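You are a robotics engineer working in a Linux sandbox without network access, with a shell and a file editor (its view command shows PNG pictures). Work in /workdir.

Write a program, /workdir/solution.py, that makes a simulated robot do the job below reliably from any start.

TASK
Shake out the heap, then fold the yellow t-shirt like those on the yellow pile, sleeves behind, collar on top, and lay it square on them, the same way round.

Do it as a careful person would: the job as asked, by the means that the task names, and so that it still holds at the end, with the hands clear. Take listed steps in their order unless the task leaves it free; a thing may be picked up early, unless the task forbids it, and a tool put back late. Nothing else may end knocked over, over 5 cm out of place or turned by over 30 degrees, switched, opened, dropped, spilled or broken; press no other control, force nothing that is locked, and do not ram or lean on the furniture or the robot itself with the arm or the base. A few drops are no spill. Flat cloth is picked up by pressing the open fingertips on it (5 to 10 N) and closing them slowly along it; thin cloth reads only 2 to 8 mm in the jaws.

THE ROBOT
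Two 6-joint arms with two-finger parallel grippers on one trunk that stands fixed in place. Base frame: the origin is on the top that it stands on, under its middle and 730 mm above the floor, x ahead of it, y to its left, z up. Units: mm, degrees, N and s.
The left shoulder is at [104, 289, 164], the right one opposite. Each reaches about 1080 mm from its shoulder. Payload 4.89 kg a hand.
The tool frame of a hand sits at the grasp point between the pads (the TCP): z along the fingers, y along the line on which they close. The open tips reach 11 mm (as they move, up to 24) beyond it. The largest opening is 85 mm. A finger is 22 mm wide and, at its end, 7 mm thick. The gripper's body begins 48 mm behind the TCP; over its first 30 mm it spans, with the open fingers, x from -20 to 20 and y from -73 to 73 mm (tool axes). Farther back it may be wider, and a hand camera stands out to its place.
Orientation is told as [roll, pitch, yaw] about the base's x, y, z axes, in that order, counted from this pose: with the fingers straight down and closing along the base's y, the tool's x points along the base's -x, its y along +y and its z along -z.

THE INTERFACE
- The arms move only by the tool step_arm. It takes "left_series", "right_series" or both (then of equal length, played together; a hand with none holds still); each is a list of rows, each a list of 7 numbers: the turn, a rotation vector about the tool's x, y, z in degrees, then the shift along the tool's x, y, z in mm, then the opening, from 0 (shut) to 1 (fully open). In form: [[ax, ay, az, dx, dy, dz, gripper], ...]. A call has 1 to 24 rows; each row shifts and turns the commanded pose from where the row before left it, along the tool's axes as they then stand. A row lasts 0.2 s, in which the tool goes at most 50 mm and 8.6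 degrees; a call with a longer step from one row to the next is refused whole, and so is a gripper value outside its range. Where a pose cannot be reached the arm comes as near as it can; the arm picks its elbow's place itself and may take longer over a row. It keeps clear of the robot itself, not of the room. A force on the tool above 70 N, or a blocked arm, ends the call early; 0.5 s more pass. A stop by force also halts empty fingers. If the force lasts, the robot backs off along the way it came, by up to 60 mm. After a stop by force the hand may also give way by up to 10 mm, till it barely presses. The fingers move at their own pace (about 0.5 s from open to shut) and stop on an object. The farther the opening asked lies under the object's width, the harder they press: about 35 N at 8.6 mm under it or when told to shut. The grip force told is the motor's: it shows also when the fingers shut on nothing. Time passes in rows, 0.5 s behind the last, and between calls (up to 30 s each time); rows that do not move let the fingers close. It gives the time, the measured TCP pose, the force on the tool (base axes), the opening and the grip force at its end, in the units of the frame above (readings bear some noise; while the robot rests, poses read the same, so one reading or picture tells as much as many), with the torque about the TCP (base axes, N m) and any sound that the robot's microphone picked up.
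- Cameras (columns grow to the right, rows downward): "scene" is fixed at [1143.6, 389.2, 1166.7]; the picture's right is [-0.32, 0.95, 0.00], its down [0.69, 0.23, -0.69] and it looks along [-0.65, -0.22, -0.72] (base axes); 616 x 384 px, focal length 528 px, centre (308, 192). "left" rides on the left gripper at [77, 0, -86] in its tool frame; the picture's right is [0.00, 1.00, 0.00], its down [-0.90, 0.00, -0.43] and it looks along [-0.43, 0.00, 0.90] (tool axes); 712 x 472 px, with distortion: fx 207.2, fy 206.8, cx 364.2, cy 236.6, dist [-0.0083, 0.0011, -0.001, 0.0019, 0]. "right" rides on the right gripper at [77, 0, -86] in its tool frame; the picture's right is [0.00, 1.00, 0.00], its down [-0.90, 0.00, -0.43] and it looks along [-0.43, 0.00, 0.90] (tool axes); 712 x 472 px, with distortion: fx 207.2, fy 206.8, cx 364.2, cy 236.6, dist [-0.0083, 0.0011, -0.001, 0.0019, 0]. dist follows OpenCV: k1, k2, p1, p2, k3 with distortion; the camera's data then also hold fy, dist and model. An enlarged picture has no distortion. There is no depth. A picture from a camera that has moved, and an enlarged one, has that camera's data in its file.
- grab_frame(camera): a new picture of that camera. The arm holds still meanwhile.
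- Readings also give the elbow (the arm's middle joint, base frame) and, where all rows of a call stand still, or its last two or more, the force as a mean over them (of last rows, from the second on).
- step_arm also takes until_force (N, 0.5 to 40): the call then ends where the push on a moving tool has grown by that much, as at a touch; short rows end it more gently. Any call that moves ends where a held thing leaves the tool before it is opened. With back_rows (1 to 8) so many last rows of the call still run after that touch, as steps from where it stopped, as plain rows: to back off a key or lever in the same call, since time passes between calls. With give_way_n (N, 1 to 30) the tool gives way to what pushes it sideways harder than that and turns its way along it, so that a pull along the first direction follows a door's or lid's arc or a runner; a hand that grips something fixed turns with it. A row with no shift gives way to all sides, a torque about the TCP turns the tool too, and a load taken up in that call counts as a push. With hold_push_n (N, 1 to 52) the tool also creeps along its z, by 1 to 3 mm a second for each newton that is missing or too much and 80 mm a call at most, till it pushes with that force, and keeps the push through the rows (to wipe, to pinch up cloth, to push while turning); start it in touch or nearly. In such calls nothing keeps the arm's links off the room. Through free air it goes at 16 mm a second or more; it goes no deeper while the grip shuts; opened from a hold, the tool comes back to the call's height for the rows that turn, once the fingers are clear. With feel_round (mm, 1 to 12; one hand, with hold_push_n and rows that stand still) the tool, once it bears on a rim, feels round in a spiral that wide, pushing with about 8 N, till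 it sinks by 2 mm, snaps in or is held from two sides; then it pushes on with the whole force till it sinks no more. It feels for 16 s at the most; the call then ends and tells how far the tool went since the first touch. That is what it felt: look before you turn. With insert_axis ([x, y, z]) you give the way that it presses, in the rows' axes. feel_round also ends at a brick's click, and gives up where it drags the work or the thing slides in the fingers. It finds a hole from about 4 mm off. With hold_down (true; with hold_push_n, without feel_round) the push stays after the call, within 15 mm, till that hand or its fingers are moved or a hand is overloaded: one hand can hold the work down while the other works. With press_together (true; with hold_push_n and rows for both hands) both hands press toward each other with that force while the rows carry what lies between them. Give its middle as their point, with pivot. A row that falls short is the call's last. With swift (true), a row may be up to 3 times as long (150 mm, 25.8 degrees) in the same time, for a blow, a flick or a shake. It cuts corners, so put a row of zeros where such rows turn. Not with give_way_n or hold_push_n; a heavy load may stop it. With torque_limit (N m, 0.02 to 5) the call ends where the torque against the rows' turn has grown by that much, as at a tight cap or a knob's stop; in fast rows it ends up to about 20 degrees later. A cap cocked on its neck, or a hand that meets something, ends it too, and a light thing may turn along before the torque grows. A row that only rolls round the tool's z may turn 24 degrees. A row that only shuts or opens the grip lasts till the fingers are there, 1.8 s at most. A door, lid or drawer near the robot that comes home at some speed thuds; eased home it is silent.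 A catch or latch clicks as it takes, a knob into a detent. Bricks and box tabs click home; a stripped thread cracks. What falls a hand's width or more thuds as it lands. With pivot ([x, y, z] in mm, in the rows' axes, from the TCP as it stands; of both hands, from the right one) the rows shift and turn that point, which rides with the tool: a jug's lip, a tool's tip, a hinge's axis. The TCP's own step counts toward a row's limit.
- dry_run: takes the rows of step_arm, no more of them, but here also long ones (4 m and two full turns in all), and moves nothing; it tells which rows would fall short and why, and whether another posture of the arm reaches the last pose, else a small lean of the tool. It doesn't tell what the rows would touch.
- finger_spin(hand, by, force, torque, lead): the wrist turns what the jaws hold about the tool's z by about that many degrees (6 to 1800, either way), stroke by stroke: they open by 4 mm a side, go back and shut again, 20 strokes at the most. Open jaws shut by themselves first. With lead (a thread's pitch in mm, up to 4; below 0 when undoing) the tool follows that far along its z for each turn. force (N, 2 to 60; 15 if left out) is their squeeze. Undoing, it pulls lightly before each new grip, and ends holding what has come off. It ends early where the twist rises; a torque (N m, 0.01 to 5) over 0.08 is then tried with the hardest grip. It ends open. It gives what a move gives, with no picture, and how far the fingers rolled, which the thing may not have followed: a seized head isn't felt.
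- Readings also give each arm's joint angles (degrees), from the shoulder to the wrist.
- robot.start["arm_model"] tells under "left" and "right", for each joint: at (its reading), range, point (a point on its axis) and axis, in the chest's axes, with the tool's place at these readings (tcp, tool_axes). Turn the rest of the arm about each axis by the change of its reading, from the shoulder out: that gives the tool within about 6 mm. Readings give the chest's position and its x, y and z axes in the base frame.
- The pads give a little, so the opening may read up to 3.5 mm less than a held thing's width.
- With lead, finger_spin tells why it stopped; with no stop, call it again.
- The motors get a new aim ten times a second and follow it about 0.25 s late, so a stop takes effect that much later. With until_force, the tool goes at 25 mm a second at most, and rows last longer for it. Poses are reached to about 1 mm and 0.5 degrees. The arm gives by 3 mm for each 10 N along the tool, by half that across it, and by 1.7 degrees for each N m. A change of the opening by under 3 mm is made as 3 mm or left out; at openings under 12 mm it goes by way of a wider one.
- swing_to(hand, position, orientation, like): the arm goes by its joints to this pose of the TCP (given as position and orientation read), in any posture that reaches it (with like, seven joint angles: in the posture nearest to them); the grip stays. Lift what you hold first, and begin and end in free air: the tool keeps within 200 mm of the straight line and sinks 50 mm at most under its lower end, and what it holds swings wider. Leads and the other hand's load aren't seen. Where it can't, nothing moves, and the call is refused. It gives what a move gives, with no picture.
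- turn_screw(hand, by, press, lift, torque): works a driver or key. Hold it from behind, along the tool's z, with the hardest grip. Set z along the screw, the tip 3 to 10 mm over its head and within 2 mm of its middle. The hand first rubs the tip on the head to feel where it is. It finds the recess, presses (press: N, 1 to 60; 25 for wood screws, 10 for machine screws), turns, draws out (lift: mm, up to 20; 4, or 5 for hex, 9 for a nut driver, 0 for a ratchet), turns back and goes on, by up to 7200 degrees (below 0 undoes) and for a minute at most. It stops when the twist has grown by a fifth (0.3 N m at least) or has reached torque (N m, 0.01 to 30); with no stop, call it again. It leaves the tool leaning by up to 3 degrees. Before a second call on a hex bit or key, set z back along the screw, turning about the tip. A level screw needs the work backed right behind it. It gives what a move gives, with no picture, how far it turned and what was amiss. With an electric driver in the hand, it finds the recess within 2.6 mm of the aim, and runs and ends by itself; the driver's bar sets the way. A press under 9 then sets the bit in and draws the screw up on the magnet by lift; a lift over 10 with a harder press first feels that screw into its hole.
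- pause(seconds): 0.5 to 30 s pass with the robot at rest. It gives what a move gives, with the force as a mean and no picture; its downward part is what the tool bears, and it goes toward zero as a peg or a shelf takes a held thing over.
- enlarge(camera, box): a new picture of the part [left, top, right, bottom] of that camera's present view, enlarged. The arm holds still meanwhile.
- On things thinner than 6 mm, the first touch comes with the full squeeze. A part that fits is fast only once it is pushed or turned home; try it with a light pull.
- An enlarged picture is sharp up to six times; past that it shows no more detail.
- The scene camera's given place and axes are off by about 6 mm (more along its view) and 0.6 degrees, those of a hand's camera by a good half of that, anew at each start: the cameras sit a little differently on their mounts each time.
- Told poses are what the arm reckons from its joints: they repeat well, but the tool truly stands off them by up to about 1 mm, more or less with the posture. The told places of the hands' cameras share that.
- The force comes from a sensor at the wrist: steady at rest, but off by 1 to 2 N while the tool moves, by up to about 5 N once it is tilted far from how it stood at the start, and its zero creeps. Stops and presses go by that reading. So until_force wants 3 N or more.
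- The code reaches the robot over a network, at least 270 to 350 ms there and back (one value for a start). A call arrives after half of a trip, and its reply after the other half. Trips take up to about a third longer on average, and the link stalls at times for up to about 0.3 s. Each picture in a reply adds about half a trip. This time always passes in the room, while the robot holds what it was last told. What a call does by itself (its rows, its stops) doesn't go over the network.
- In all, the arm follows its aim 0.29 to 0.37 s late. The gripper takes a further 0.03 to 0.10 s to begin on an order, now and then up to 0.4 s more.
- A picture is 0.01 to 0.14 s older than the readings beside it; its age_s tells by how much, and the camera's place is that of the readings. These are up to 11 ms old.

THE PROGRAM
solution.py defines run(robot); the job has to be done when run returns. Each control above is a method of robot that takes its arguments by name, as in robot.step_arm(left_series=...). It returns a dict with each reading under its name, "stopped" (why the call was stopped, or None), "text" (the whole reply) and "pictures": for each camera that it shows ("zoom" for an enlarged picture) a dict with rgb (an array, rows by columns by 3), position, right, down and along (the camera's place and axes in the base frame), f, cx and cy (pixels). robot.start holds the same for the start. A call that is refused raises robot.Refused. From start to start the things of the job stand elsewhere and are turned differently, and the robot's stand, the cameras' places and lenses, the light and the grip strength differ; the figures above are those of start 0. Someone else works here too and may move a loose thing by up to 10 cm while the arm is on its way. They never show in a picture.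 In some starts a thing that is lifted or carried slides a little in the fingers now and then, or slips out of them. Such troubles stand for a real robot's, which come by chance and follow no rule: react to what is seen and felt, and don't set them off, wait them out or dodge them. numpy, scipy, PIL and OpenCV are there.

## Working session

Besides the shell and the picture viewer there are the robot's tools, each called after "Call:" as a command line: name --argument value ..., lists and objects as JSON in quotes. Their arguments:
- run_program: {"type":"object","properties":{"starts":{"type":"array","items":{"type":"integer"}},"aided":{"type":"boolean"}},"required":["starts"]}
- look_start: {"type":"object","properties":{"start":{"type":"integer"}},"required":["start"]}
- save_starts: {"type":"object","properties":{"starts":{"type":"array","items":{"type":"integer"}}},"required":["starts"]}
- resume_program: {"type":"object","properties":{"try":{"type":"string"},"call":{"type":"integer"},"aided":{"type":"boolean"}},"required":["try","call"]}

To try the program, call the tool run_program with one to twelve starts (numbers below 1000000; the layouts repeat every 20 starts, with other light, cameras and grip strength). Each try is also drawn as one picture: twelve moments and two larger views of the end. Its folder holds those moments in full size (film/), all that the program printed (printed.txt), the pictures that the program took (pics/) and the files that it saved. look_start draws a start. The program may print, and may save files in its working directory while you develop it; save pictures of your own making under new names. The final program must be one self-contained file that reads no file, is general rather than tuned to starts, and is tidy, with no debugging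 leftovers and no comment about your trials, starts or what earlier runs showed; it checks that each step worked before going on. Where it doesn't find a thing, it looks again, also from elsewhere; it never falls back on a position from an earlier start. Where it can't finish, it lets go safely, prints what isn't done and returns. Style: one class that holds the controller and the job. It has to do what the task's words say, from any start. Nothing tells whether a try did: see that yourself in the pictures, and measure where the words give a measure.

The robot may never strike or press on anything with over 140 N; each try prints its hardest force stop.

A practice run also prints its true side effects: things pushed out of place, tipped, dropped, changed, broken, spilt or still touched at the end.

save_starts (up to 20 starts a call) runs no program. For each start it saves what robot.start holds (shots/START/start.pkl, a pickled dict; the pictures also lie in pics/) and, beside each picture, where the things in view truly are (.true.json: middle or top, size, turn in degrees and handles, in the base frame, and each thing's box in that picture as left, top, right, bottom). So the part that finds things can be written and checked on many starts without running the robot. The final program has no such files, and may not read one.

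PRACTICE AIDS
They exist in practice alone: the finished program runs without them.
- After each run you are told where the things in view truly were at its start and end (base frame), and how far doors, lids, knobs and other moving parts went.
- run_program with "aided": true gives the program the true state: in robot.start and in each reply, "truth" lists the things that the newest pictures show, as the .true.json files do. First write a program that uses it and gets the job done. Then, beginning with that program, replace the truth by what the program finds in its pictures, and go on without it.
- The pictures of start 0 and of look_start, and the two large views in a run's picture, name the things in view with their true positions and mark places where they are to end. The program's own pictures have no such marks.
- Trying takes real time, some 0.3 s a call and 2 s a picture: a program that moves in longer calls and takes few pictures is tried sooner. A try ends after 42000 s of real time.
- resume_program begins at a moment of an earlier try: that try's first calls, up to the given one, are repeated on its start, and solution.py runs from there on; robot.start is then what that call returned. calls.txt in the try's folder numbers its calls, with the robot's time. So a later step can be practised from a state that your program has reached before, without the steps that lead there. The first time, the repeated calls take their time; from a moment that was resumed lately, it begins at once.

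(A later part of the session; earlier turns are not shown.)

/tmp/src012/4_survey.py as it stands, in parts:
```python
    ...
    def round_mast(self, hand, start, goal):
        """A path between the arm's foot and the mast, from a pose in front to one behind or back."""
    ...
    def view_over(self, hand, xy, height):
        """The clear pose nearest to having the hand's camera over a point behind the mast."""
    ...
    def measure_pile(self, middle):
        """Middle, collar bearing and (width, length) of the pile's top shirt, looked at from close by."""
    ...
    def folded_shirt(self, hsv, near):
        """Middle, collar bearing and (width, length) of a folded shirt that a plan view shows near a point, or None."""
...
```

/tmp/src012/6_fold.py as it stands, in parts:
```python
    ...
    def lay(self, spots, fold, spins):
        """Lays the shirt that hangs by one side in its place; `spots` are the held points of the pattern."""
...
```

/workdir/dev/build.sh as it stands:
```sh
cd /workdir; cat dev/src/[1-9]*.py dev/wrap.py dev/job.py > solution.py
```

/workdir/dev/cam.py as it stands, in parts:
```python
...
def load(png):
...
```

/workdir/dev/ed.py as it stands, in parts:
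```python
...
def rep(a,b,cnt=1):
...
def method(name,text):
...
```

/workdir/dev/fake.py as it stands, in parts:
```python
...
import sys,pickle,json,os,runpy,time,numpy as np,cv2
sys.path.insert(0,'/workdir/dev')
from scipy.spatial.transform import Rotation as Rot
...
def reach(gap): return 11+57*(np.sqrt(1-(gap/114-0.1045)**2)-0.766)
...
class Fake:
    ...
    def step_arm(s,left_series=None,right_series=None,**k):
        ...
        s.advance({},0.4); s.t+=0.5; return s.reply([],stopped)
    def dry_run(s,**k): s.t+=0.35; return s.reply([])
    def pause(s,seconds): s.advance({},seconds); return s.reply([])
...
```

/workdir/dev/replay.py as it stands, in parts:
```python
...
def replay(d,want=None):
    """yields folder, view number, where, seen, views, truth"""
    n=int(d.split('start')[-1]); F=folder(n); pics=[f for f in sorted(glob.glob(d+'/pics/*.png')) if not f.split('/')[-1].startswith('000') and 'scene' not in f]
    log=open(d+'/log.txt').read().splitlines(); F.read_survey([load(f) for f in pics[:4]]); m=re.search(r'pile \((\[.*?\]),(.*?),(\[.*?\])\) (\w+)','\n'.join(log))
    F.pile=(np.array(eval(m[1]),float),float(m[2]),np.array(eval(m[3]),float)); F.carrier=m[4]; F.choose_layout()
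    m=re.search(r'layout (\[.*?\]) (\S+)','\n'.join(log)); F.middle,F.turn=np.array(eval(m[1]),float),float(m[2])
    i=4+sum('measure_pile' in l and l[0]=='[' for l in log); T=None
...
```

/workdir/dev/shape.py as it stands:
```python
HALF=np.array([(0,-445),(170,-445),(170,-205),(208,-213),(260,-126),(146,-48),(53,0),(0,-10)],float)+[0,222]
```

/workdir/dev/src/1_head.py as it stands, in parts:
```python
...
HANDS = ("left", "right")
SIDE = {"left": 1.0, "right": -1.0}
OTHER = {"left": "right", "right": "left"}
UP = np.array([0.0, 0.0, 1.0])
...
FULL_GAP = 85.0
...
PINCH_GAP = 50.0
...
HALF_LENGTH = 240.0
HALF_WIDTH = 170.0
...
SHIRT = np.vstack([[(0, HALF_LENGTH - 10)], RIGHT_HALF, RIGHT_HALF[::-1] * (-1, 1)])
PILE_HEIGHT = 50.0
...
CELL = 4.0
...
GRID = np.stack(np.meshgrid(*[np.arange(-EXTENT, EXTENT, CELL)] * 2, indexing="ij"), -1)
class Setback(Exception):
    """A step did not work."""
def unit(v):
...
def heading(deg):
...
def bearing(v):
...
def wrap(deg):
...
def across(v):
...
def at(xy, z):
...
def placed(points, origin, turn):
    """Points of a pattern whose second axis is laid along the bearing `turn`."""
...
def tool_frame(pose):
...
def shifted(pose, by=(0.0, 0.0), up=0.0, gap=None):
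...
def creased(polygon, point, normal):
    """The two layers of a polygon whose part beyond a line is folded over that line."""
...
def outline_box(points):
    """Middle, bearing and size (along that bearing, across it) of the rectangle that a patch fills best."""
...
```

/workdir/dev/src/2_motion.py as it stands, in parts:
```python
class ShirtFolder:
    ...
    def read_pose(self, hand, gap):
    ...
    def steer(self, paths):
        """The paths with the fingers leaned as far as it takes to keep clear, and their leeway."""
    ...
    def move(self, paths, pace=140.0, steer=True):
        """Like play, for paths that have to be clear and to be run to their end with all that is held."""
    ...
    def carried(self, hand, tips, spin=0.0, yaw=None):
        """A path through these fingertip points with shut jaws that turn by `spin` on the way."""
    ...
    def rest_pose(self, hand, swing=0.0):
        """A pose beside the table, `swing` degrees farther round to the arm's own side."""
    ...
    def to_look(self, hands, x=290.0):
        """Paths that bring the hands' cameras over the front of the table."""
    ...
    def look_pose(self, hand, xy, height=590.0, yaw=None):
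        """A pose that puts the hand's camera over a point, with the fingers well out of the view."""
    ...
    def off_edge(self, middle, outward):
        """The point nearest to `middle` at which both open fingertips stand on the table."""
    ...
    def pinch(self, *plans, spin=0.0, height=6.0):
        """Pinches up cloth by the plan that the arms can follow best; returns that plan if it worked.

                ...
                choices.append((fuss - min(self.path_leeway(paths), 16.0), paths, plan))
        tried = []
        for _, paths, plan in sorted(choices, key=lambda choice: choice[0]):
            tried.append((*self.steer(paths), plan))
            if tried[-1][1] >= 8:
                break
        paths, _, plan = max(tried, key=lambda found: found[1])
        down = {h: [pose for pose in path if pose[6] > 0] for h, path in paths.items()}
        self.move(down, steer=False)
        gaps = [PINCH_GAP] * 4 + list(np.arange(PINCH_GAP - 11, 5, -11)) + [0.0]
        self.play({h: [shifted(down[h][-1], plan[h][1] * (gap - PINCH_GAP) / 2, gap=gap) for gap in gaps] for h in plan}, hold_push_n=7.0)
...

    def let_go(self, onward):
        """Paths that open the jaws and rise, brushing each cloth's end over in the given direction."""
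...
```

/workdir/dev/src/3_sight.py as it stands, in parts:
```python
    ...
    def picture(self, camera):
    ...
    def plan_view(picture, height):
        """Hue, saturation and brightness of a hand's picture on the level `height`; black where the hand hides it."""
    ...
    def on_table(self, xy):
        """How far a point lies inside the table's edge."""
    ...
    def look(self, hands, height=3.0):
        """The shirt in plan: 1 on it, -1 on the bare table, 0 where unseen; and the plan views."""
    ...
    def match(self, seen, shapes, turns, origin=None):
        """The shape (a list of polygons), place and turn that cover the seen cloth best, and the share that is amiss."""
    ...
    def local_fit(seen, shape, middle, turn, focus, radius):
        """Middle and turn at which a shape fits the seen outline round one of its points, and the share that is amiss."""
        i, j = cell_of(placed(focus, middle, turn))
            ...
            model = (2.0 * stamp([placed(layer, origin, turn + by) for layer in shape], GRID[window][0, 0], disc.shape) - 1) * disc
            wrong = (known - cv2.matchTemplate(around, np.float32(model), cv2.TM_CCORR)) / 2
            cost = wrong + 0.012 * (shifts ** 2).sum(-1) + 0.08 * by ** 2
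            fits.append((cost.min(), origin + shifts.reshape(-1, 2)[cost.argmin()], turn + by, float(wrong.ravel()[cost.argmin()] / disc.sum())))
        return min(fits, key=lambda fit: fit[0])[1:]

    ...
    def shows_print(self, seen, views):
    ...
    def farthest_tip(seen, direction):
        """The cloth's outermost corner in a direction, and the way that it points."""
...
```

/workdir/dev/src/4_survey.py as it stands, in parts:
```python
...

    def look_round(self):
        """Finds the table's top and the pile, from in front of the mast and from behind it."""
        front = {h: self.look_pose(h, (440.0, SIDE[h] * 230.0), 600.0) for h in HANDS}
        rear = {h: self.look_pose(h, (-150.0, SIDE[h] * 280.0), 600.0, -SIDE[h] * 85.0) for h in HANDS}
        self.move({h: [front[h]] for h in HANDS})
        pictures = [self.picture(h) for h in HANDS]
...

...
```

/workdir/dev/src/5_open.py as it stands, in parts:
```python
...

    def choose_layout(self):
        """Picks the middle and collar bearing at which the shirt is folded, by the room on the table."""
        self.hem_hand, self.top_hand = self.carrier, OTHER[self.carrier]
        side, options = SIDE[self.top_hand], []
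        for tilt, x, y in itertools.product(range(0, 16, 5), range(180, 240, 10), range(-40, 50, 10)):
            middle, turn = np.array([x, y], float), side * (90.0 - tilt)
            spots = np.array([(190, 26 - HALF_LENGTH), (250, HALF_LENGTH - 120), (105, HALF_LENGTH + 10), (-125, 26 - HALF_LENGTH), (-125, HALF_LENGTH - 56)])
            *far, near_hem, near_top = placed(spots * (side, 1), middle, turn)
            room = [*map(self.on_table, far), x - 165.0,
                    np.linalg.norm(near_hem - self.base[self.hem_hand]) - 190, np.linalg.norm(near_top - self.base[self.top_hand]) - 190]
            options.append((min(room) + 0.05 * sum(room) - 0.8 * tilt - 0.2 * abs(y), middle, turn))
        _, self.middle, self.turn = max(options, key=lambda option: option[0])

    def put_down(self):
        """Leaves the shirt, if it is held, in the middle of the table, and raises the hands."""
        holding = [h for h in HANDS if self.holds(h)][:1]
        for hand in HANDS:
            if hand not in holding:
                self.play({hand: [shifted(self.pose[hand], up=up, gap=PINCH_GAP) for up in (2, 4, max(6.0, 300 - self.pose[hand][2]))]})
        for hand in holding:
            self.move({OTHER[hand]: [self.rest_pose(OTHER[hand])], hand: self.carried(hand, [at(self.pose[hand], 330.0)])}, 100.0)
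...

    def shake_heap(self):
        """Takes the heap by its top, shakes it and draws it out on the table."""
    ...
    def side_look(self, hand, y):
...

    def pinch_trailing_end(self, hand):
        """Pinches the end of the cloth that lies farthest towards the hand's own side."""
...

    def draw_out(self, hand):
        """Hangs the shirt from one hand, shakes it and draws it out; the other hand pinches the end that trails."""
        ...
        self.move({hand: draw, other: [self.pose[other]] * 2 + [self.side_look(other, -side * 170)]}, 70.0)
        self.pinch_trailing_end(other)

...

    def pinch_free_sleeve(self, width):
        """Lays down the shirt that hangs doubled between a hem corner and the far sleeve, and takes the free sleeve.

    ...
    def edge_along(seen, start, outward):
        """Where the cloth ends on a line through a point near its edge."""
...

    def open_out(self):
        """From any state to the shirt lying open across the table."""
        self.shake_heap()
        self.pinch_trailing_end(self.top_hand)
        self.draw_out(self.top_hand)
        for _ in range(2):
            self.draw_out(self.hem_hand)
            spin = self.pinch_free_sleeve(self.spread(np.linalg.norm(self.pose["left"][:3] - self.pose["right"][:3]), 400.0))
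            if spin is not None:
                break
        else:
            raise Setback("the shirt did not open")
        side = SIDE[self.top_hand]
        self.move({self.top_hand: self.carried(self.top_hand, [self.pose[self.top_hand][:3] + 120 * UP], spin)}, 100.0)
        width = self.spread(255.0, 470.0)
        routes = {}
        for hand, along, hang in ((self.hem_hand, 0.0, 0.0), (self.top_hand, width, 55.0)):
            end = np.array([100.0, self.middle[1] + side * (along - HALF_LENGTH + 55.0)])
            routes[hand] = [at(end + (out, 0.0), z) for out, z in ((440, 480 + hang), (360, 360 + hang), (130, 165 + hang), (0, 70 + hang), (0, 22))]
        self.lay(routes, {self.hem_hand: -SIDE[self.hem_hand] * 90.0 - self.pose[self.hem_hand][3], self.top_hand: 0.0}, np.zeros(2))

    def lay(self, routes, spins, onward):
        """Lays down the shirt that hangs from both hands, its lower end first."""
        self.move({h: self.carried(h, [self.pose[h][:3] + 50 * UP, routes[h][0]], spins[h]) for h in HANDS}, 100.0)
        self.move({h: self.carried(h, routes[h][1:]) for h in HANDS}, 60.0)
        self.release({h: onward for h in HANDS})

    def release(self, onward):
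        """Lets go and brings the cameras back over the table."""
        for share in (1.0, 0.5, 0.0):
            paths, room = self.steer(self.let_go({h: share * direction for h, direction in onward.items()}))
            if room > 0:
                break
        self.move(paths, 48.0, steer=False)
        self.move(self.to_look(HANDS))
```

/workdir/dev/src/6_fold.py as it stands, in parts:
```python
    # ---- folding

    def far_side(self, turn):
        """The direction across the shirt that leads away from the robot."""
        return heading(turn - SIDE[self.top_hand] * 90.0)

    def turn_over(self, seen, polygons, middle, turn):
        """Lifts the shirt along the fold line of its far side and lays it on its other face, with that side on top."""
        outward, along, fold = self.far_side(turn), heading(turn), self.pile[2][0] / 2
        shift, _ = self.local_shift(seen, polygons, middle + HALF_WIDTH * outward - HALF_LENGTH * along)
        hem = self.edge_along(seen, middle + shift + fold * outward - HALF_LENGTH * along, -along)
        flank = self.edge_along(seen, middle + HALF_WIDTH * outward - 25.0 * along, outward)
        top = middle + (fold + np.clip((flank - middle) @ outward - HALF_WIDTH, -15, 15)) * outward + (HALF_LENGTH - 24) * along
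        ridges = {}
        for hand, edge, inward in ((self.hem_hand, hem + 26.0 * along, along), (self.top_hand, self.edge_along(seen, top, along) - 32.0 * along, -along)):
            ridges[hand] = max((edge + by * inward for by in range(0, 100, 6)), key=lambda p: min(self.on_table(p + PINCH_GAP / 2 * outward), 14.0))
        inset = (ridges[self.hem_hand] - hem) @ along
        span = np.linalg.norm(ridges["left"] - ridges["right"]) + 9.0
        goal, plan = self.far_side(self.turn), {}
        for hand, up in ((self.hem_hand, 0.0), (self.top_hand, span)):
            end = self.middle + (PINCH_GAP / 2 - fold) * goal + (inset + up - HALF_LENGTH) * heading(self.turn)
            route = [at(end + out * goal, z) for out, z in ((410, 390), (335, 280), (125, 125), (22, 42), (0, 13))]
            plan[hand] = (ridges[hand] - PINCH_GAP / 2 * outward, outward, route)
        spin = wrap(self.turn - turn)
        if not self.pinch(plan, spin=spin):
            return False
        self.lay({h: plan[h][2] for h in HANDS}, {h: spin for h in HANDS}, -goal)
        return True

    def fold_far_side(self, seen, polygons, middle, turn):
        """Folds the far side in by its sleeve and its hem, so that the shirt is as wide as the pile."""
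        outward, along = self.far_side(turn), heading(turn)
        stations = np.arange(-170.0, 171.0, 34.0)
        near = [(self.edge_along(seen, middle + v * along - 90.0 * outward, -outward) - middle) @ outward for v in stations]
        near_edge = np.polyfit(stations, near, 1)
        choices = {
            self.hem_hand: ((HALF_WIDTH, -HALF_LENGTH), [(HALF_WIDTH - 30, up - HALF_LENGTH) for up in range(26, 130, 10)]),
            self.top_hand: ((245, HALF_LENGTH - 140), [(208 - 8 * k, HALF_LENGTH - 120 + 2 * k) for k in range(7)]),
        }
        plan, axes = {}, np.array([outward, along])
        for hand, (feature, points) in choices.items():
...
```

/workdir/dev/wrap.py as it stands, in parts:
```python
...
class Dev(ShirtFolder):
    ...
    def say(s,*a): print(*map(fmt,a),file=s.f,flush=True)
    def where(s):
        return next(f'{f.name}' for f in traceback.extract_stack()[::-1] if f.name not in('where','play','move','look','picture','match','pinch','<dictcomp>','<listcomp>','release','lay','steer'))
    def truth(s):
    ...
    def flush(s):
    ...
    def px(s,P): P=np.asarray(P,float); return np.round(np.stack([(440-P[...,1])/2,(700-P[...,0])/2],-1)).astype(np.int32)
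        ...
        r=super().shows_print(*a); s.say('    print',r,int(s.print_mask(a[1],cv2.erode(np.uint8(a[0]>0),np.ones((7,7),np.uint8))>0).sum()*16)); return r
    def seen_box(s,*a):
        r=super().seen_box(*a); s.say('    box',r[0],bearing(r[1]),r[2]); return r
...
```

View /workdir/pics/a.png

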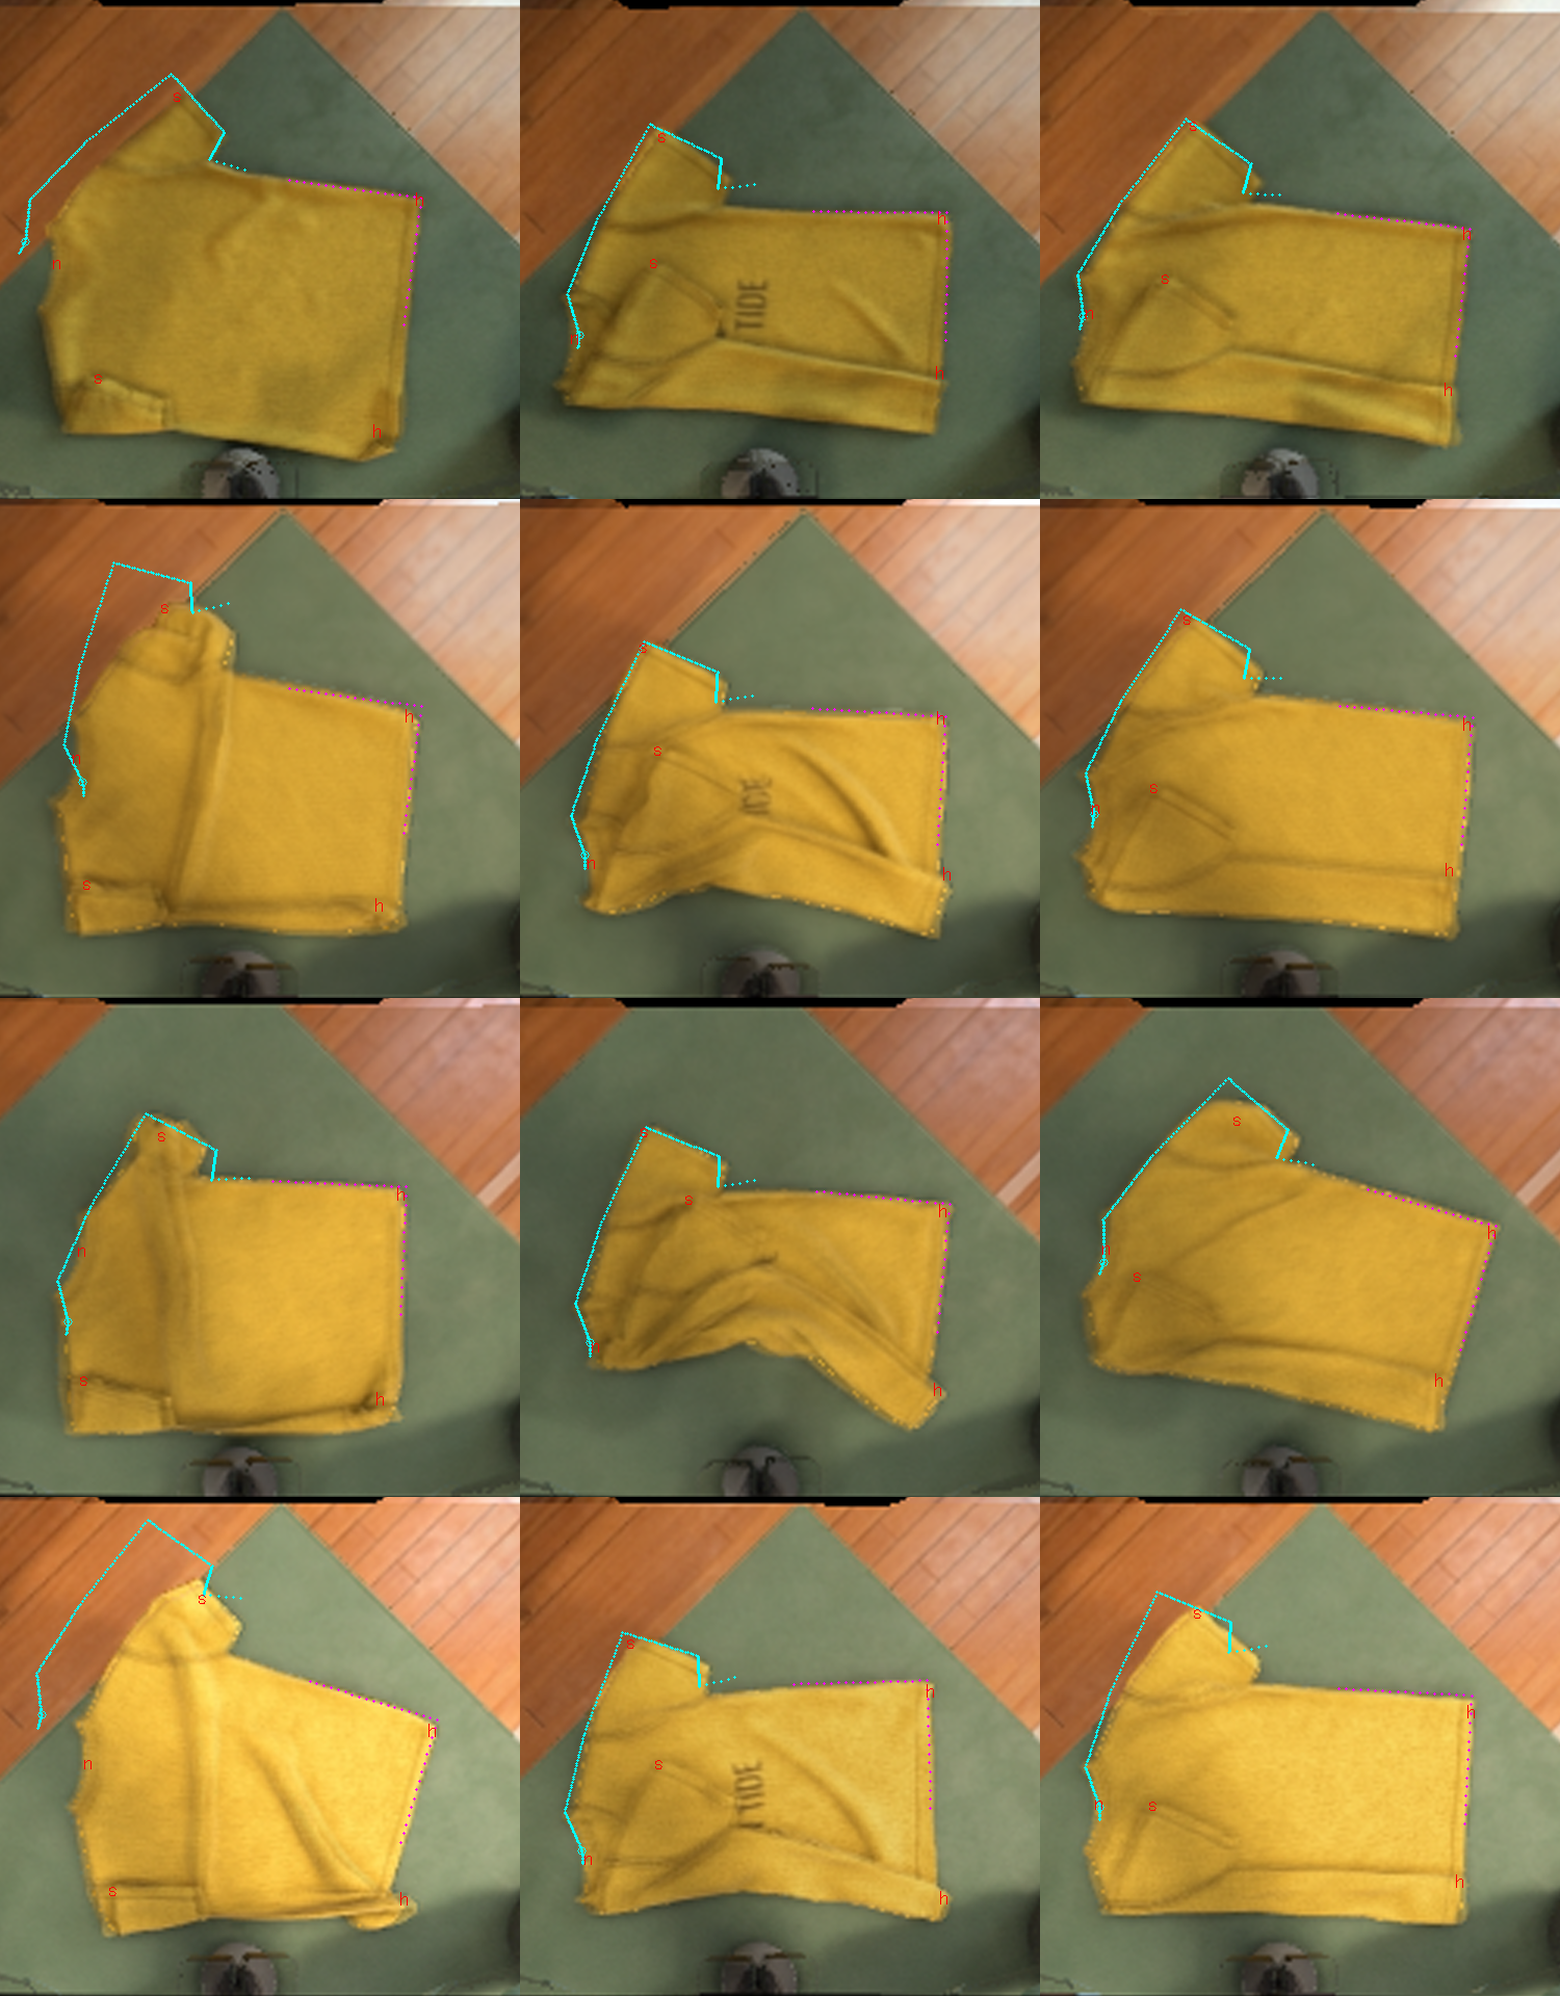

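```bash
cd /workdir/dev; python3 -c "
import json
for t in json.load(open('/workdir/shots/0/pics/000_scene.true.json'))['things']: print({k:v for k,v in t.items() if k not in('box',)})
"; cat > /tmp/e2.py <<'EOF'
import sys; sys.path.insert(0,'/workdir/dev')
from ed import *
rep("""            wrong = (known - cv2.matchTemplate(around, np.float32(model), cv2.TM_CCORR)) / 2
            cost = wrong + 0.012""","""            wrong = (known - cv2.matchTemplate(around, np.float32(model), cv2.TM_CCORR)) / 2
            cost = wrong + 0.15 * cv2.matchTemplate(np.float32(around == 0), np.float32(model > 0), cv2.TM_CCORR) + 0.012""")
method('play','''
    def rows(self, hands, steps):
        """The tool's own steps that lead the hands through these poses."""
        rows = {h + "_series": [] for h in hands}
        for before, poses in zip([self.pose] + steps, steps):
            for h in hands:
                (p, axes), (q, new) = tool_frame(before[h]), tool_frame(poses[h])
                spin = Rot.from_matrix(axes.T @ new).as_rotvec(degrees=True)
                rows[h + "_series"].append([float(v) for v in (*spin, *(axes.T @ (q - p)), poses[h][6] / FULL_GAP)])
        return rows

    def in_reach(self, paths):
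        """Whether the robot itself finds all of these paths in its reach."""
        steps = list(self.steps(paths, 70.0, 25.0))
        picks = np.unique(np.linspace(0, len(steps) - 1, 24).round().astype(int))
        try:
            return "fall short" not in self.robot.dry_run(**self.rows(paths, [steps[k] for k in picks]))["text"]
        except self.robot.Refused:
            return True

    def play(self, paths, pace=48.0, **options):
        """Runs the hands along their paths at `pace` mm a row; tells whether they got to the end."""
        if pace > 50:
            options["swift"] = True
        steps = list(self.steps(paths, pace, 24.0 if pace > 50 else 8.2))
        for first in range(0, len(steps), 24):
            part = steps[first:first + 24]
            self.now = {**self.now, **self.robot.step_arm(**self.rows(paths, part), **options)}
            self.pose = part[-1]
            told = {h: self.read_pose(h, self.pose[h][6]) for h in paths}
            arrived = not self.now["stopped"] and all(np.linalg.norm((told[h] - self.pose[h])[:3]) < 12 for h in paths)
            if not arrived or "hold_push_n" in options:
                self.pose.update(told)
            if self.now["stopped"] or not (arrived or "hold_push_n" in options):
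                return False
        return True
''')
rep("""        tried = []
        for _, paths, plan in sorted(choices, key=lambda choice: choice[0]):
            tried.append((*self.steer(paths), plan))
            if tried[-1][1] >= 8:
                break
""","""        tried = []
        for _, paths, plan in sorted(choices, key=lambda choice: choice[0]):
            paths, room = self.steer(paths)
            if len(plan) == 2 and -5 < room < 15 and not self.in_reach(paths):
                room -= 30.0
            tried.append((paths, room, plan))
            if room >= 8:
                break
""")
method('release','''
    def release(self, onward):
        """Lets go and brings the cameras back over the table."""
        for share in (1.0, 0.5, 0.0):
            paths, room = self.steer(self.let_go({h: share * direction for h, direction in onward.items()}))
            if room > 15 or room > 0 and self.in_reach(paths):
                break
        if not self.play(paths):
            self.raise_hands(HANDS)
        self.move(self.to_look(HANDS))

    def raise_hands(self, hands):
        """Opens the jaws and raises the hands, the one farther from the mast first."""
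        for hand in sorted(hands, key=lambda h: -np.linalg.norm(self.pose[h][:2])):
            heights = (2.0, 4.0, 6.0 + max(0.0, 100 - self.pose[hand][2]), 8.0 + max(0.0, 300 - self.pose[hand][2]))
            self.play(self.steer({hand: [shifted(self.pose[hand], up=up, gap=PINCH_GAP) for up in heights]})[0])
''')
method('choose_layout','''
    def choose_layout(self):
        """Picks the corner by which the folded shirt is drawn to the pile, and where and which way round it is folded."""
        self.gate = 0.465 * self.base[self.carrier]
        self.lane = bearing(across(self.gate) * SIDE[self.carrier])
        self.corner = np.sign(wrap(self.lane - self.pile[1] - 180.0)) or 1.0
        self.top_hand, self.hem_hand = HANDS if self.corner > 0 else HANDS[::-1]
        side, options = SIDE[self.top_hand], []
        for tilt, x, y in itertools.product(range(0, 16, 5), range(180, 240, 10), range(-40, 50, 10)):
            middle, turn = np.array([x, y], float), side * (90.0 - tilt)
            spots = np.array([(190, 26 - HALF_LENGTH), (250, HALF_LENGTH - 150), (105, HALF_LENGTH + 10), (-125, 26 - HALF_LENGTH), (-125, HALF_LENGTH - 56)])
            *far, near_hem, near_top = placed(spots * (side, 1), middle, turn)
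            room = [*map(self.on_table, far), x - 165.0,
                    np.linalg.norm(near_hem - self.base[self.hem_hand]) - 190, np.linalg.norm(near_top - self.base[self.top_hand]) - 190]
            options.append((min(room) + 0.05 * sum(room) - 0.8 * tilt - 0.2 * abs(y), middle, turn))
        _, self.middle, self.turn = max(options, key=lambda option: option[0])
''')
rep("""        for hand in HANDS:
            if hand not in holding:
                self.play({hand: [shifted(self.pose[hand], up=up, gap=PINCH_GAP) for up in (2, 4, max(6.0, 300 - self.pose[hand][2]))]})
""","""        self.raise_hands([h for h in HANDS if h not in holding])
""")
method('pinch_free_sleeve','''
    def lay_doubled(self):
        """Lays down the shirt that hangs between a hem corner and the far sleeve, lets that sleeve go and looks."""
        hand, width = self.top_hand, self.spread(np.linalg.norm(self.pose["left"][:3] - self.pose["right"][:3]), 400.0)
        way = [(470, 0, 360), (420, 0, 300), (260, 0, 150), (205, 10, 90)]
        self.move({h: self.carried(h, [(x, SIDE[h] * (width / 2 - slack), z) for x, slack, z in way]) for h in HANDS}, 70.0)
        self.move({hand: [shifted(self.pose[hand], up=up, gap=PINCH_GAP) for up in (-10, -5, 90)] + [self.look_pose(hand, (310.0, SIDE[hand] * 60.0), 520.0)]})
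        return self.look([hand])[0]

    def pinch_free_sleeve(self, seen):
        """Takes and lifts the sleeve that lies on the side of the held hem corner; tells whether it lay free."""
        hand, side, hem = self.top_hand, SIDE[self.top_hand], self.pose[self.hem_hand][:2]
        seen = seen * (GRID[..., 0] > hem[0] + 70)
        if (seen > 0).sum() * CELL ** 2 < 15000:
            return False
        corner, slants = np.array([15 - HALF_WIDTH, 15 - HALF_LENGTH]), np.arange(14.0, 55.0, 5.0)

        def doubled(points, slant):
            along, beside = (points - corner) @ heading(90 - slant), (points - corner) @ heading(-slant)
            return np.stack([side * np.abs(beside), along], -1)

        shapes = [[doubled(layer, slant) for layer in creased(SHIRT, corner, heading(-slant))] for slant in slants]
        k, origin, turn, amiss = self.match(seen, shapes, side * 90.0 + np.array([-9.0, 0.0, 9.0]), hem - (25.0, 0.0))
        if slants[k] < 31 or amiss > 0.2:
            return False
        sleeve = placed(doubled(np.array([-215.0, HALF_LENGTH - 140]), slants[k]), origin, turn)
        turn -= side * slants[k]
        outward = heading(turn - side * 105.0)
        spot = self.edge_along(seen, sleeve, outward) - 36.0 * outward
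        spin = wrap(self.turn - turn + side * 15)
        if not self.pinch({hand: (spot, outward, [at(spot, 120), (440, side * 150, 470), (110, side * 160, 60)])}, spin=spin):
            return False
        self.move({hand: self.carried(hand, [self.pose[hand][:3] + 120 * UP], spin)}, 100.0)
        return True
''')
method('pinch_trailing_end','''
    def pinch_end(self, hand, direction, seen=None):
        """Pinches the corner of the cloth that lies farthest in a direction."""
        for _ in range(3):
            tip, outward = self.farthest_tip(self.look([hand])[0] if seen is None else seen, np.array(direction))
            if self.pinch({hand: (tip - 40.0 * outward, outward, [(200, SIDE[hand] * 255, 110)])}):
                return
            self.move({hand: [self.side_look(hand, tip[1] + SIDE[hand] * 100)]})
            seen = None
        raise Setback("the cloth's end could not be pinched")
''')
rep("self.pinch_trailing_end(other)","self.pinch_end(other, (0.0, -side))")
method('open_out','''
    def open_out(self):
        """From any state to the shirt lying open across the table, by the corners that trail when it is drawn out."""
        side = SIDE[self.top_hand]
        self.shake_heap()
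        self.pinch_end(self.top_hand, (0.0, side))
        self.draw_out(self.top_hand)
        holder = self.hem_hand
        for _ in range(4):
            self.draw_out(holder)
            seen = self.lay_doubled()
            if self.pinch_free_sleeve(seen):
                holder, width = self.hem_hand, self.spread(255.0, 470.0)
                if 328 < width < 420:
                    return self.lay_open(width)
            else:
                holder = self.top_hand
                self.pinch_end(holder, (1.0, 0.0), seen)
        raise Setback("the shirt did not open")

    def lay_open(self, width):
        """Lays down the shirt that hangs by the sleeve and the hem corner of one side, where the table has most room."""
        side, routes = SIDE[self.top_hand], {}
        middle = max(range(-40, 41, 10), key=lambda y: min(self.on_table((490, y + side * 110)), self.on_table((400, y - side * HALF_LENGTH))))
        for hand, along, hang in ((self.hem_hand, 0.0, 0.0), (self.top_hand, width, 55.0)):
            end = np.array([100.0, middle + side * (along - HALF_LENGTH + 50.0)])
            routes[hand] = [at(end + (out, 0.0), z) for out, z in ((440, 480 + hang), (360, 360 + hang), (130, 165 + hang), (0, 70 + hang), (0, 22))]
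        self.lay(routes, {self.hem_hand: side * 90.0 - self.pose[self.hem_hand][3], self.top_hand: 0.0}, np.zeros(2))
''')
open('/workdir/dev/src/6_fold.py','w').write('''    # ---- folding

    def far_side(self, turn):
        """The direction across the shirt that leads away from the robot."""
        return heading(turn - SIDE[self.top_hand] * 90.0)

    def on_shirt(self, fit, points):
        """Where points of the shirt lie, given towards its far side and its collar."""
        return placed(np.asarray(points, float) * (SIDE[self.top_hand], 1), *fit)

    def fold_lines(self):
        """How far from the shirt's middle line the sides are folded at each hand's end; loose creases spread later."""
        return {self.top_hand: self.pile[2][0] / 2 - 9.0, self.hem_hand: self.pile[2][0] / 2 - 3.0}

    def turn_over(self, seen, fits):
        """Lifts the shirt along the fold line of its far side and lays it on its other face, with that side on top."""
        folds = self.fold_lines()
        top = self.on_shirt(fits[self.top_hand], (folds[self.top_hand], HALF_LENGTH - 24))
        hem = self.on_shirt(fits[self.hem_hand], (folds[self.hem_hand], -HALF_LENGTH))
        along = unit(top - hem)
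        outward, hem, ridges = self.far_side(bearing(along)), self.edge_along(seen, hem, -along), {}
        for hand, edge, inward in ((self.hem_hand, hem + 26.0 * along, along), (self.top_hand, self.edge_along(seen, top, along) - 32.0 * along, -along)):
            ridges[hand] = max((edge + by * inward for by in range(0, 100, 6)), key=lambda p: min(self.on_table(p + PINCH_GAP / 2 * outward), 14.0))
        inset = (ridges[self.hem_hand] - hem) @ along
        span = np.linalg.norm(ridges["left"] - ridges["right"]) + 9.0
        goal, plan = self.far_side(self.turn), {}
        for hand, up in ((self.hem_hand, 0.0), (self.top_hand, span)):
            end = self.middle + (PINCH_GAP / 2 - self.pile[2][0] / 2) * goal + (inset + up - HALF_LENGTH) * heading(self.turn)
            route = [at(end + out * goal, z) for out, z in ((410, 390), (335, 280), (125, 125), (22, 42), (0, 13))]
            plan[hand] = (ridges[hand] - PINCH_GAP / 2 * outward, outward, route)
        spin = wrap(self.turn - bearing(along))
        if not self.pinch(plan, spin=spin):
            return False
        self.lay({h: plan[h][2] for h in HANDS}, {h: spin for h in HANDS}, -goal)
        return True

    def near_crease(self, seen, fits):
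        """The near edge's point at each hand's end, how far it lies outside its fold line there, and how much it bows."""
        points, errors = {}, {}
        for hand, along in ((self.top_hand, HALF_LENGTH - 75), (self.hem_hand, 30 - HALF_LENGTH)):
            due, outward = self.on_shirt(fits[hand], (-self.fold_lines()[hand], along)), -self.far_side(fits[hand][1])
            points[hand] = self.edge_along(seen, due, outward)
            errors[hand] = (points[hand] - due) @ outward
        chord = np.linspace(*points.values(), 7)[1:-1]
        return points, errors, max(np.linalg.norm(self.edge_along(seen, point, outward) - point) for point in chord)

    def fold_far_side(self, seen, fits):
        """Folds the far side in by its cuff and its hem, so that the shirt is as wide as the pile."""
        near, errors, _ = self.near_crease(seen, fits)
        outward = self.far_side(bearing(near[self.top_hand] - near[self.hem_hand]))
        line = [near[h] + (2 * self.fold_lines()[h] + share * errors[h]) * outward for h, share in ((self.top_hand, 0.4), (self.hem_hand, 0.0))]
        outward, plan = self.far_side(bearing(line[0] - line[1])), {}
        edges = {
            self.hem_hand: [(HALF_WIDTH, up - HALF_LENGTH) for up in range(26, 130, 10)],
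            self.top_hand: np.linspace((246, HALF_LENGTH - 150), (218, HALF_LENGTH - 196), 6),
        }
        for hand, points in edges.items():
            spots = [self.edge_along(seen, point, outward) - 30.0 * outward for point in self.on_shirt(fits[hand], points)]
            spot = max(spots, key=lambda p: min(self.on_table(p + PINCH_GAP * outward), 14.0))
            spot = self.off_edge(spot + PINCH_GAP / 2 * outward, outward) - PINCH_GAP / 2 * outward
            flap = (spot - line[0]) @ outward - 4.0
            way = [(0.15 * flap, 16 + 0.3 * flap), (0.55 * flap, 16 + 0.6 * flap), (1.1 * flap, 14 + 0.62 * flap), (1.65 * flap - 3, 16 + 0.35 * flap), (2 * flap - 8, 17.0)]
            plan[hand] = (spot, outward, [at(spot - back * outward, z) for back, z in way])
        if not self.pinch(plan):
            return False
        self.move({h: self.carried(h, plan[h][2]) for h in HANDS}, 40.0)
        self.release({h: -outward for h in HANDS})
        return True

    def look_down(self, height=3.0):
        """Looks at the front of the table with both hands."""
        self.move(self.to_look([h for h in HANDS if self.pose[h][2] < 440]))
        return self.look(HANDS, height)

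    def fold_sides(self):
        """Turns the shirt over till it lies face down with the near side folded in, then folds the far side in."""
        side = SIDE[self.top_hand]
        widths = np.append(np.arange(76.0, 175.0, 8.0), [200.0, 230.0, 259.0])
        shapes = [creased(SHIRT, np.array([-side * width, 0.0]), np.array([-side, 0.0])) for width in widths]
        ends = {self.top_hand: ((side * 130, HALF_LENGTH - 90), 150), self.hem_hand: ((side * 130, 40 - HALF_LENGTH), 120)}
        turned_from = None
        for turns in range(7):
            seen, views = self.look_down()
            k, middle, turn, amiss = self.match(seen, shapes, self.turn + np.arange(-18.0, 19.0, 9.0))
            if amiss > 0.3:
                raise Setback("the shirt does not lie open")
            fits = {h: self.local_fit(seen, shapes[k], middle, turn, *ends[h]) for h in HANDS}
            _, errors, bow = self.near_crease(seen, fits)
            face = "front" if turned_from == "back" or self.shows_print(seen, views) else "back"
            if face == "back" and turned_from == "front" and amiss < 0.11 and max(bow, *map(abs, errors.values())) < 20 + 2 * turns:
                if self.fold_far_side(seen, fits):
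                    return
            elif self.turn_over(seen, fits):
                turned_from = face
        raise Setback("the sides could not be folded in")

    def seen_box(self, seen, turn):
        """Middle, lengthwise direction and (width, length) of the folded cloth, whose length lies about along `turn`."""
        middle, angle, size = outline_box(GRID[seen > 0])
        k = max(range(4), key=lambda quarter: heading(angle + 90 * quarter) @ heading(turn))
        return middle, heading(angle + 90 * k), size if k % 2 else size[::-1]

    def fold_in_half(self):
        """Lays the shoulders on the hem."""
        for _ in range(3):
            seen, _ = self.look_down(6.0)
            middle, along, (width, length) = self.seen_box(seen, self.turn)
            if abs(width - self.pile[2][0]) > 45 or length < 420:
                raise Setback("the sides are not folded in")
            grips = []
            for beside in (-72.0, 72.0):
                line = middle + beside * across(along)
                spot = self.edge_along(seen, line + along * length / 2, along) - 38.0 * along
                goal = line - along * ((spot - line) @ along)
                span = np.linalg.norm(goal - spot)
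                arc = ((0.03, 0.08), (0.2, 0.26), (0.5, 0.36), (0.78, 0.24), (0.95, 0.08), (1.0, 0.0))
                grips.append((spot, along, [at(spot + (goal - spot) * share, 20 + span * rise) for share, rise in arc]))
            plan = self.pinch(dict(zip(HANDS, grips)), dict(zip(HANDS, grips[::-1])))
            if plan:
                self.move({h: self.carried(h, plan[h][2]) for h in HANDS}, 48.0)
                return self.release({h: -along for h in HANDS})
        raise Setback("the shoulders could not be pinched")

    # ---- onto the pile

    def packet(self, turn):
        """Middle of the folded shirt, the direction of its crease, and how far the crease's corners are taken from that middle."""
        seen, _ = self.look_down(15.0)
        middle, along, size = self.seen_box(seen, turn)
        if np.abs(size - self.pile[2]).max() > 45:
            raise Setback("the shirt is not folded to the pile's size")
        return middle, along, size[::-1] / 2 - (32.0, 22.0)

    def line_up(self):
        """Lays the folded shirt before the gap between the mast and the carrier's foot, one corner first."""
        for _ in range(3):
            middle, along, inset = self.packet(self.turn)
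            way = heading(self.lane - self.corner * bearing(inset + (15.0, 0.0)))
            staged, grips = self.gate - (np.linalg.norm(inset) + 60.0) * heading(self.lane), []
            for sign in (1.0, -1.0):
                end = staged + inset[0] * way + sign * inset[1] * across(way)
                route = [at(end - back * way, z) for back, z in ((270, 238), (215, 178), (110, 105), (35, 50), (0, 22))]
                grips.append((middle + inset[0] * along + sign * inset[1] * across(along), along, route))
            spin = wrap(bearing(way) - bearing(along))
            plan = self.pinch(dict(zip(HANDS, grips)), dict(zip(HANDS, grips[::-1])), spin=spin, height=14.0)
            if plan:
                lift = [at(-along * back, up) for back, up in ((10, 80), (60, 200))]
                self.move({h: self.carried(h, [*(self.pose[h][:3] + lift), plan[h][2][0]], spin) for h in HANDS}, 48.0)
                self.move({h: self.carried(h, plan[h][2][1:]) for h in HANDS}, 48.0)
                return self.release({h: way for h in HANDS})
        raise Setback("the folded shirt could not be pinched")

    def tow_route(self, inset):
        """Points for the hand that draws the shirt by a corner onto the pile, and the shirt's heading at each."""
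        centre, collar, _ = self.pile
        last = heading(collar + 180.0 + self.corner * bearing(inset + (15.0, 0.0)))
        goal = centre - inset[0] * heading(collar) - self.corner * inset[1] * across(heading(collar)) + 8.0 * last
        tail, first = 1.5 * np.linalg.norm(inset), heading(self.lane)
        pull = np.linalg.norm(goal - tail * last - self.gate) / 3
        knots = np.array([self.gate, self.gate + pull * first, goal - (tail + pull) * last, goal - tail * last])
        track = [(self.gate - back * first, first) for back in (150.0, 75.0)]
        for t in np.linspace(0, 1, 9):
            point = np.array([(1 - t) ** 3, 3 * t * (1 - t) ** 2, 3 * t * t * (1 - t), t ** 3]) @ knots
            track.append((point, unit(np.array([(1 - t) ** 2, 2 * t * (1 - t), t * t]) @ np.diff(knots, axis=0))))
        tips = [point + tail * tangent for point, tangent in track]
        heights = np.interp(np.linalg.norm(tips - centre, axis=1), [200, 270], [PILE_HEIGHT + 22, 25])
        return np.column_stack([tips, heights]), [wrap(bearing(tangent) - self.lane) for _, tangent in track]

    def tow_to_pile(self):
        """Draws the folded shirt by its leading corner past the mast and up onto the pile."""
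        hand = self.carrier
        for _ in range(3):
            middle, along, inset = self.packet(self.lane - self.corner * 42.0)
            tips, turns = self.tow_route(inset)
            spot = middle + inset[0] * along + self.corner * inset[1] * across(along)
            self.move({OTHER[hand]: [self.rest_pose(OTHER[hand])]})
            if self.pinch({hand: (spot, along, tips)}, spin=turns[-1], height=14.0):
                self.move({hand: [self.carried(hand, [tip], turn)[0] for tip, turn in zip(tips, turns)]}, 40.0)
                return self.move(self.let_go({hand: -heading(self.pile[1])}), 48.0)
        raise Setback("the folded shirt could not be pinched")

    def look_at_pile(self):
        """Measures the pile again, in case it has been moved."""
        hand = self.carrier
        front, rear = self.pose[hand], self.rear_pose(hand)
        self.move({hand: self.round_mast(hand, front, rear)})
        found = self.measure_pile(self.pile[0])
        self.move({hand: [rear] + self.round_mast(hand, rear, front)})
        if found:
            self.pile = found
        else:
            self.look_round()

    def check_pile(self):
        self.move({self.carrier: [self.view_over(self.carrier, self.pile[0], 500.0)]})
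        return self.folded_shirt(self.plan_view(self.picture(self.carrier), PILE_HEIGHT + 20), self.pile[0])
''')
rep("""        return min(fits, key=lambda fit: fit[0])[1:]""","""        return min(fits, key=lambda fit: fit[0])[1:]""")
rep(""", turn + by, float(wrong.ravel()[cost.argmin()] / disc.sum())))""",""", turn + by))""")
rep("""outline round one of its points, and the share that is amiss.""","""outline round one of its points.""")
rep("""        rear = {h: self.look_pose(h, (-150.0, SIDE[h] * 280.0), 600.0, -SIDE[h] * 85.0) for h in HANDS}
""","""        rear = {h: self.rear_pose(h) for h in HANDS}
""")
rep("""    def look_round(self):""","""    def rear_pose(self, hand):
        return self.look_pose(hand, (-150.0, SIDE[hand] * 280.0), 600.0, -SIDE[hand] * 85.0)

    def look_round(self):""")
rep("""    def seen_box(s,*a):""","""    def near_crease(s,*a):
        r=super().near_crease(*a); s.say('    crease',r[1],r[2],'fits',a[1])
        for p in r[0].values(): cv2.circle(s.im,tuple(s.px(p)),3,(255,0,255),1)
        s.flush(); return r
    def in_reach(s,*a):
        r=super().in_reach(*a); s.say('    dry',r); return r
    def spread(s,*a):
        r=super().spread(*a); s.say('    width',r); return r
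    def seen_box(s,*a):""")
rep("'release','lay','steer')","'release','lay','steer','look_down','packet')")
EOF
python3 /tmp/e2.py; cat > job.py <<'EOF'
def job(s):
    import os
    s.look_round(); s.say('pile',s.pile,s.carrier,'edges',s.table.sum(1).max(),(s.table[:,0]-s.table[:,1]).max())
    s.choose_layout(); s.say('layout',s.middle,s.turn)
    while True:
        try:
            if not os.environ.get('FLAT'): s.open_out()
            else: s.move(s.to_look(HANDS))
            s.fold_sides(); s.fold_in_half(); s.line_up(); s.tow_to_pile(); break
        except Setback as e:
            s.say('SETBACK',e); s.put_down()
            if s.now['t']>130 or os.environ.get('FLAT'): return
    s.say('result',s.check_pile())
    s.move({s.carrier:[s.view_over(s.carrier,s.pile[0],330.)]}); s.picture(s.carrier)
EOF
echo "HALF=np.array([(0,-480),(170,-480),(170,-205),(208,-213),(260,-126),(146,-48),(53,0),(0,-10)],float)+[0,240]" > shape.py
sed -i 's/def dry_run(s,\*\*k): s.t+=0.35; return s.reply(\[\])/def dry_run(s,**k): s.t+=0.35; return dict(s.reply([]),text="every row is in reach")/' fake.py
sh build.sh; FLAT=down python3 fake.py 0 3 7 9 2>&1 | cut -c1-1500
```

```text
{'name': 'yellow band t-shirt', 'centre': [338.0, 51.0, 35.0], 'corners': [[364.0, -50.0, 6.0], [459.0, 47.0, 7.0], [330.0, 144.0, 10.0], [211.0, 56.0, 4.0]], 'top_z': 128.0, 'own_corners': [[266.0, 15.0, 2.0], [323.0, 68.0, 1.0], [402.0, -27.0, 1.0], [250.0, 84.0, 3.0]], 'lies_open': 0.17, 'neck': [445.0, 51.0, 2.0]}
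0 sim 67s real 8s box [ 62. 432.] [498. 857.] []
3 sim 133s real 17s box [195. 366.] [455. 656.] ['path fold_in_half (2.27,both arms,{l:[115,-242,102,-10,-26,-12,50] r:[257,-269,99,170,-31,-3,50]}) 0.0s']
7 sim 37s real 4s box [-157.  425.] [303. 866.] []
9 sim 35s real 4s box [-103.  378.] [349. 826.] []
```

```bash
cd /workdir/dev; for n in 0 3 7; do echo == $n; grep -v "^\[" /tmp/fake/$n/log.txt | cut -c1-200 | tail -22; done; python3 views.py 390 'view*.png' /tmp/fake/0 /tmp/fake/3 /tmp/fake/7
```

```text
== 0
    truth [[10,-159,2],[339,-245,2],[12,205,2],[514,74,2],[291,253,2]] open 0 top 2
pile ([-459,-297],-45,[205,226]) right edges 552 664
layout [180,0] 90
    view 1 fold_sides
    match (15,[234,32],75,0.02)
    crease {l:82 r:68} 78 fits {l:([236,33],75) r:([234,31],75)}
    print False 0
    truth [[338,-238,2],[153,-242,2],[428,117,2],[251,138,2],[211,143,2]] open 0 top 54
    view 2 fold_sides
    match (0,[174,0],88,0.10)
    crease {l:-38 r:-28} 8 fits {l:([187,-22],98) r:([171,3],88)}
    truth [[154,-244,2],[337,-242,2],[284,132,2],[422,125,2],[148,222,2]] open 0 top 33
    view 3 fold_sides
    match (0,[170,-2],92,0.09)
    crease {l:-30 r:-24} 34 fits {l:([170,-8],94) r:([171,-1],88)}
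    print False 0
    truth [[342,-173,2],[150,-244,2],[171,202,2],[266,142,2],[162,223,2]] open 0 top 43
    view 4 fold_sides
    match (0,[98,-5],112,0.52)
SETBACK the shirt does not lie open
== 3
    dry True
    dry True
    truth [[134,-237,2],[310,-280,2],[337,105,2],[491,34,2],[268,221,2]] open 0 top 24
    view 5 fold_sides
    match (0,[212,-4],75,0.05)
    crease {l:-10 r:-28} 22 fits {l:([212,-3],75) r:([206,-5],75)}
    print False 0
    crease {l:-10 r:-28} 22 fits {l:([212,-3],75) r:([206,-5],75)}
    truth [[134,-237,2],[304,-261,2],[337,105,2],[253,88,11],[268,221,2]] open 0 top 29
    view 6 fold_in_half
    box [229,-15] 80 [188,474]
    dry True
   path fold_in_half (2.27,both arms,{l:[115,-242,102,-10,-26,-12,50] r:[257,-269,99,170,-31,-3,50]}) 0.0s
    dry True
    truth [[134,-237,2],[304,-261,2],[170,-55,2],[211,-62,2],[201,-181,7]] open 0 top 52
    view 7 line_up
    box [215,-136] 78 [226,216]
    dry True
    truth [[207,-337,17],[360,-154,2],[260,-209,2],[276,-148,2],[293,-246,2]] open 0 top 47
    view 8 tow_to_pile
    box [206,-178] 139 [271,211]
SETBACK the shirt is not folded to the pile's size
== 7
    truth [[348,242,2],[16,167,2],[513,-83,2],[7,-197,2],[288,-254,2]] open 0 top 2
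pile ([-228,514],-135,[202,226]) left edges 588 568
layout [180,30] 90
    view 1 fold_sides
    match (11,[231,-19],110,0.19)
    crease {l:20 r:98} 98 fits {l:([236,-22],128) r:([295,12],104)}
    print False 0
    truth [[260,206,2],[240,286,2],[210,-189,2],[452,-14,2],[233,-201,2]] open 0 top 29
    view 2 fold_sides
    match (0,[178,34],92,0.30)
SETBACK the shirt does not lie open
```

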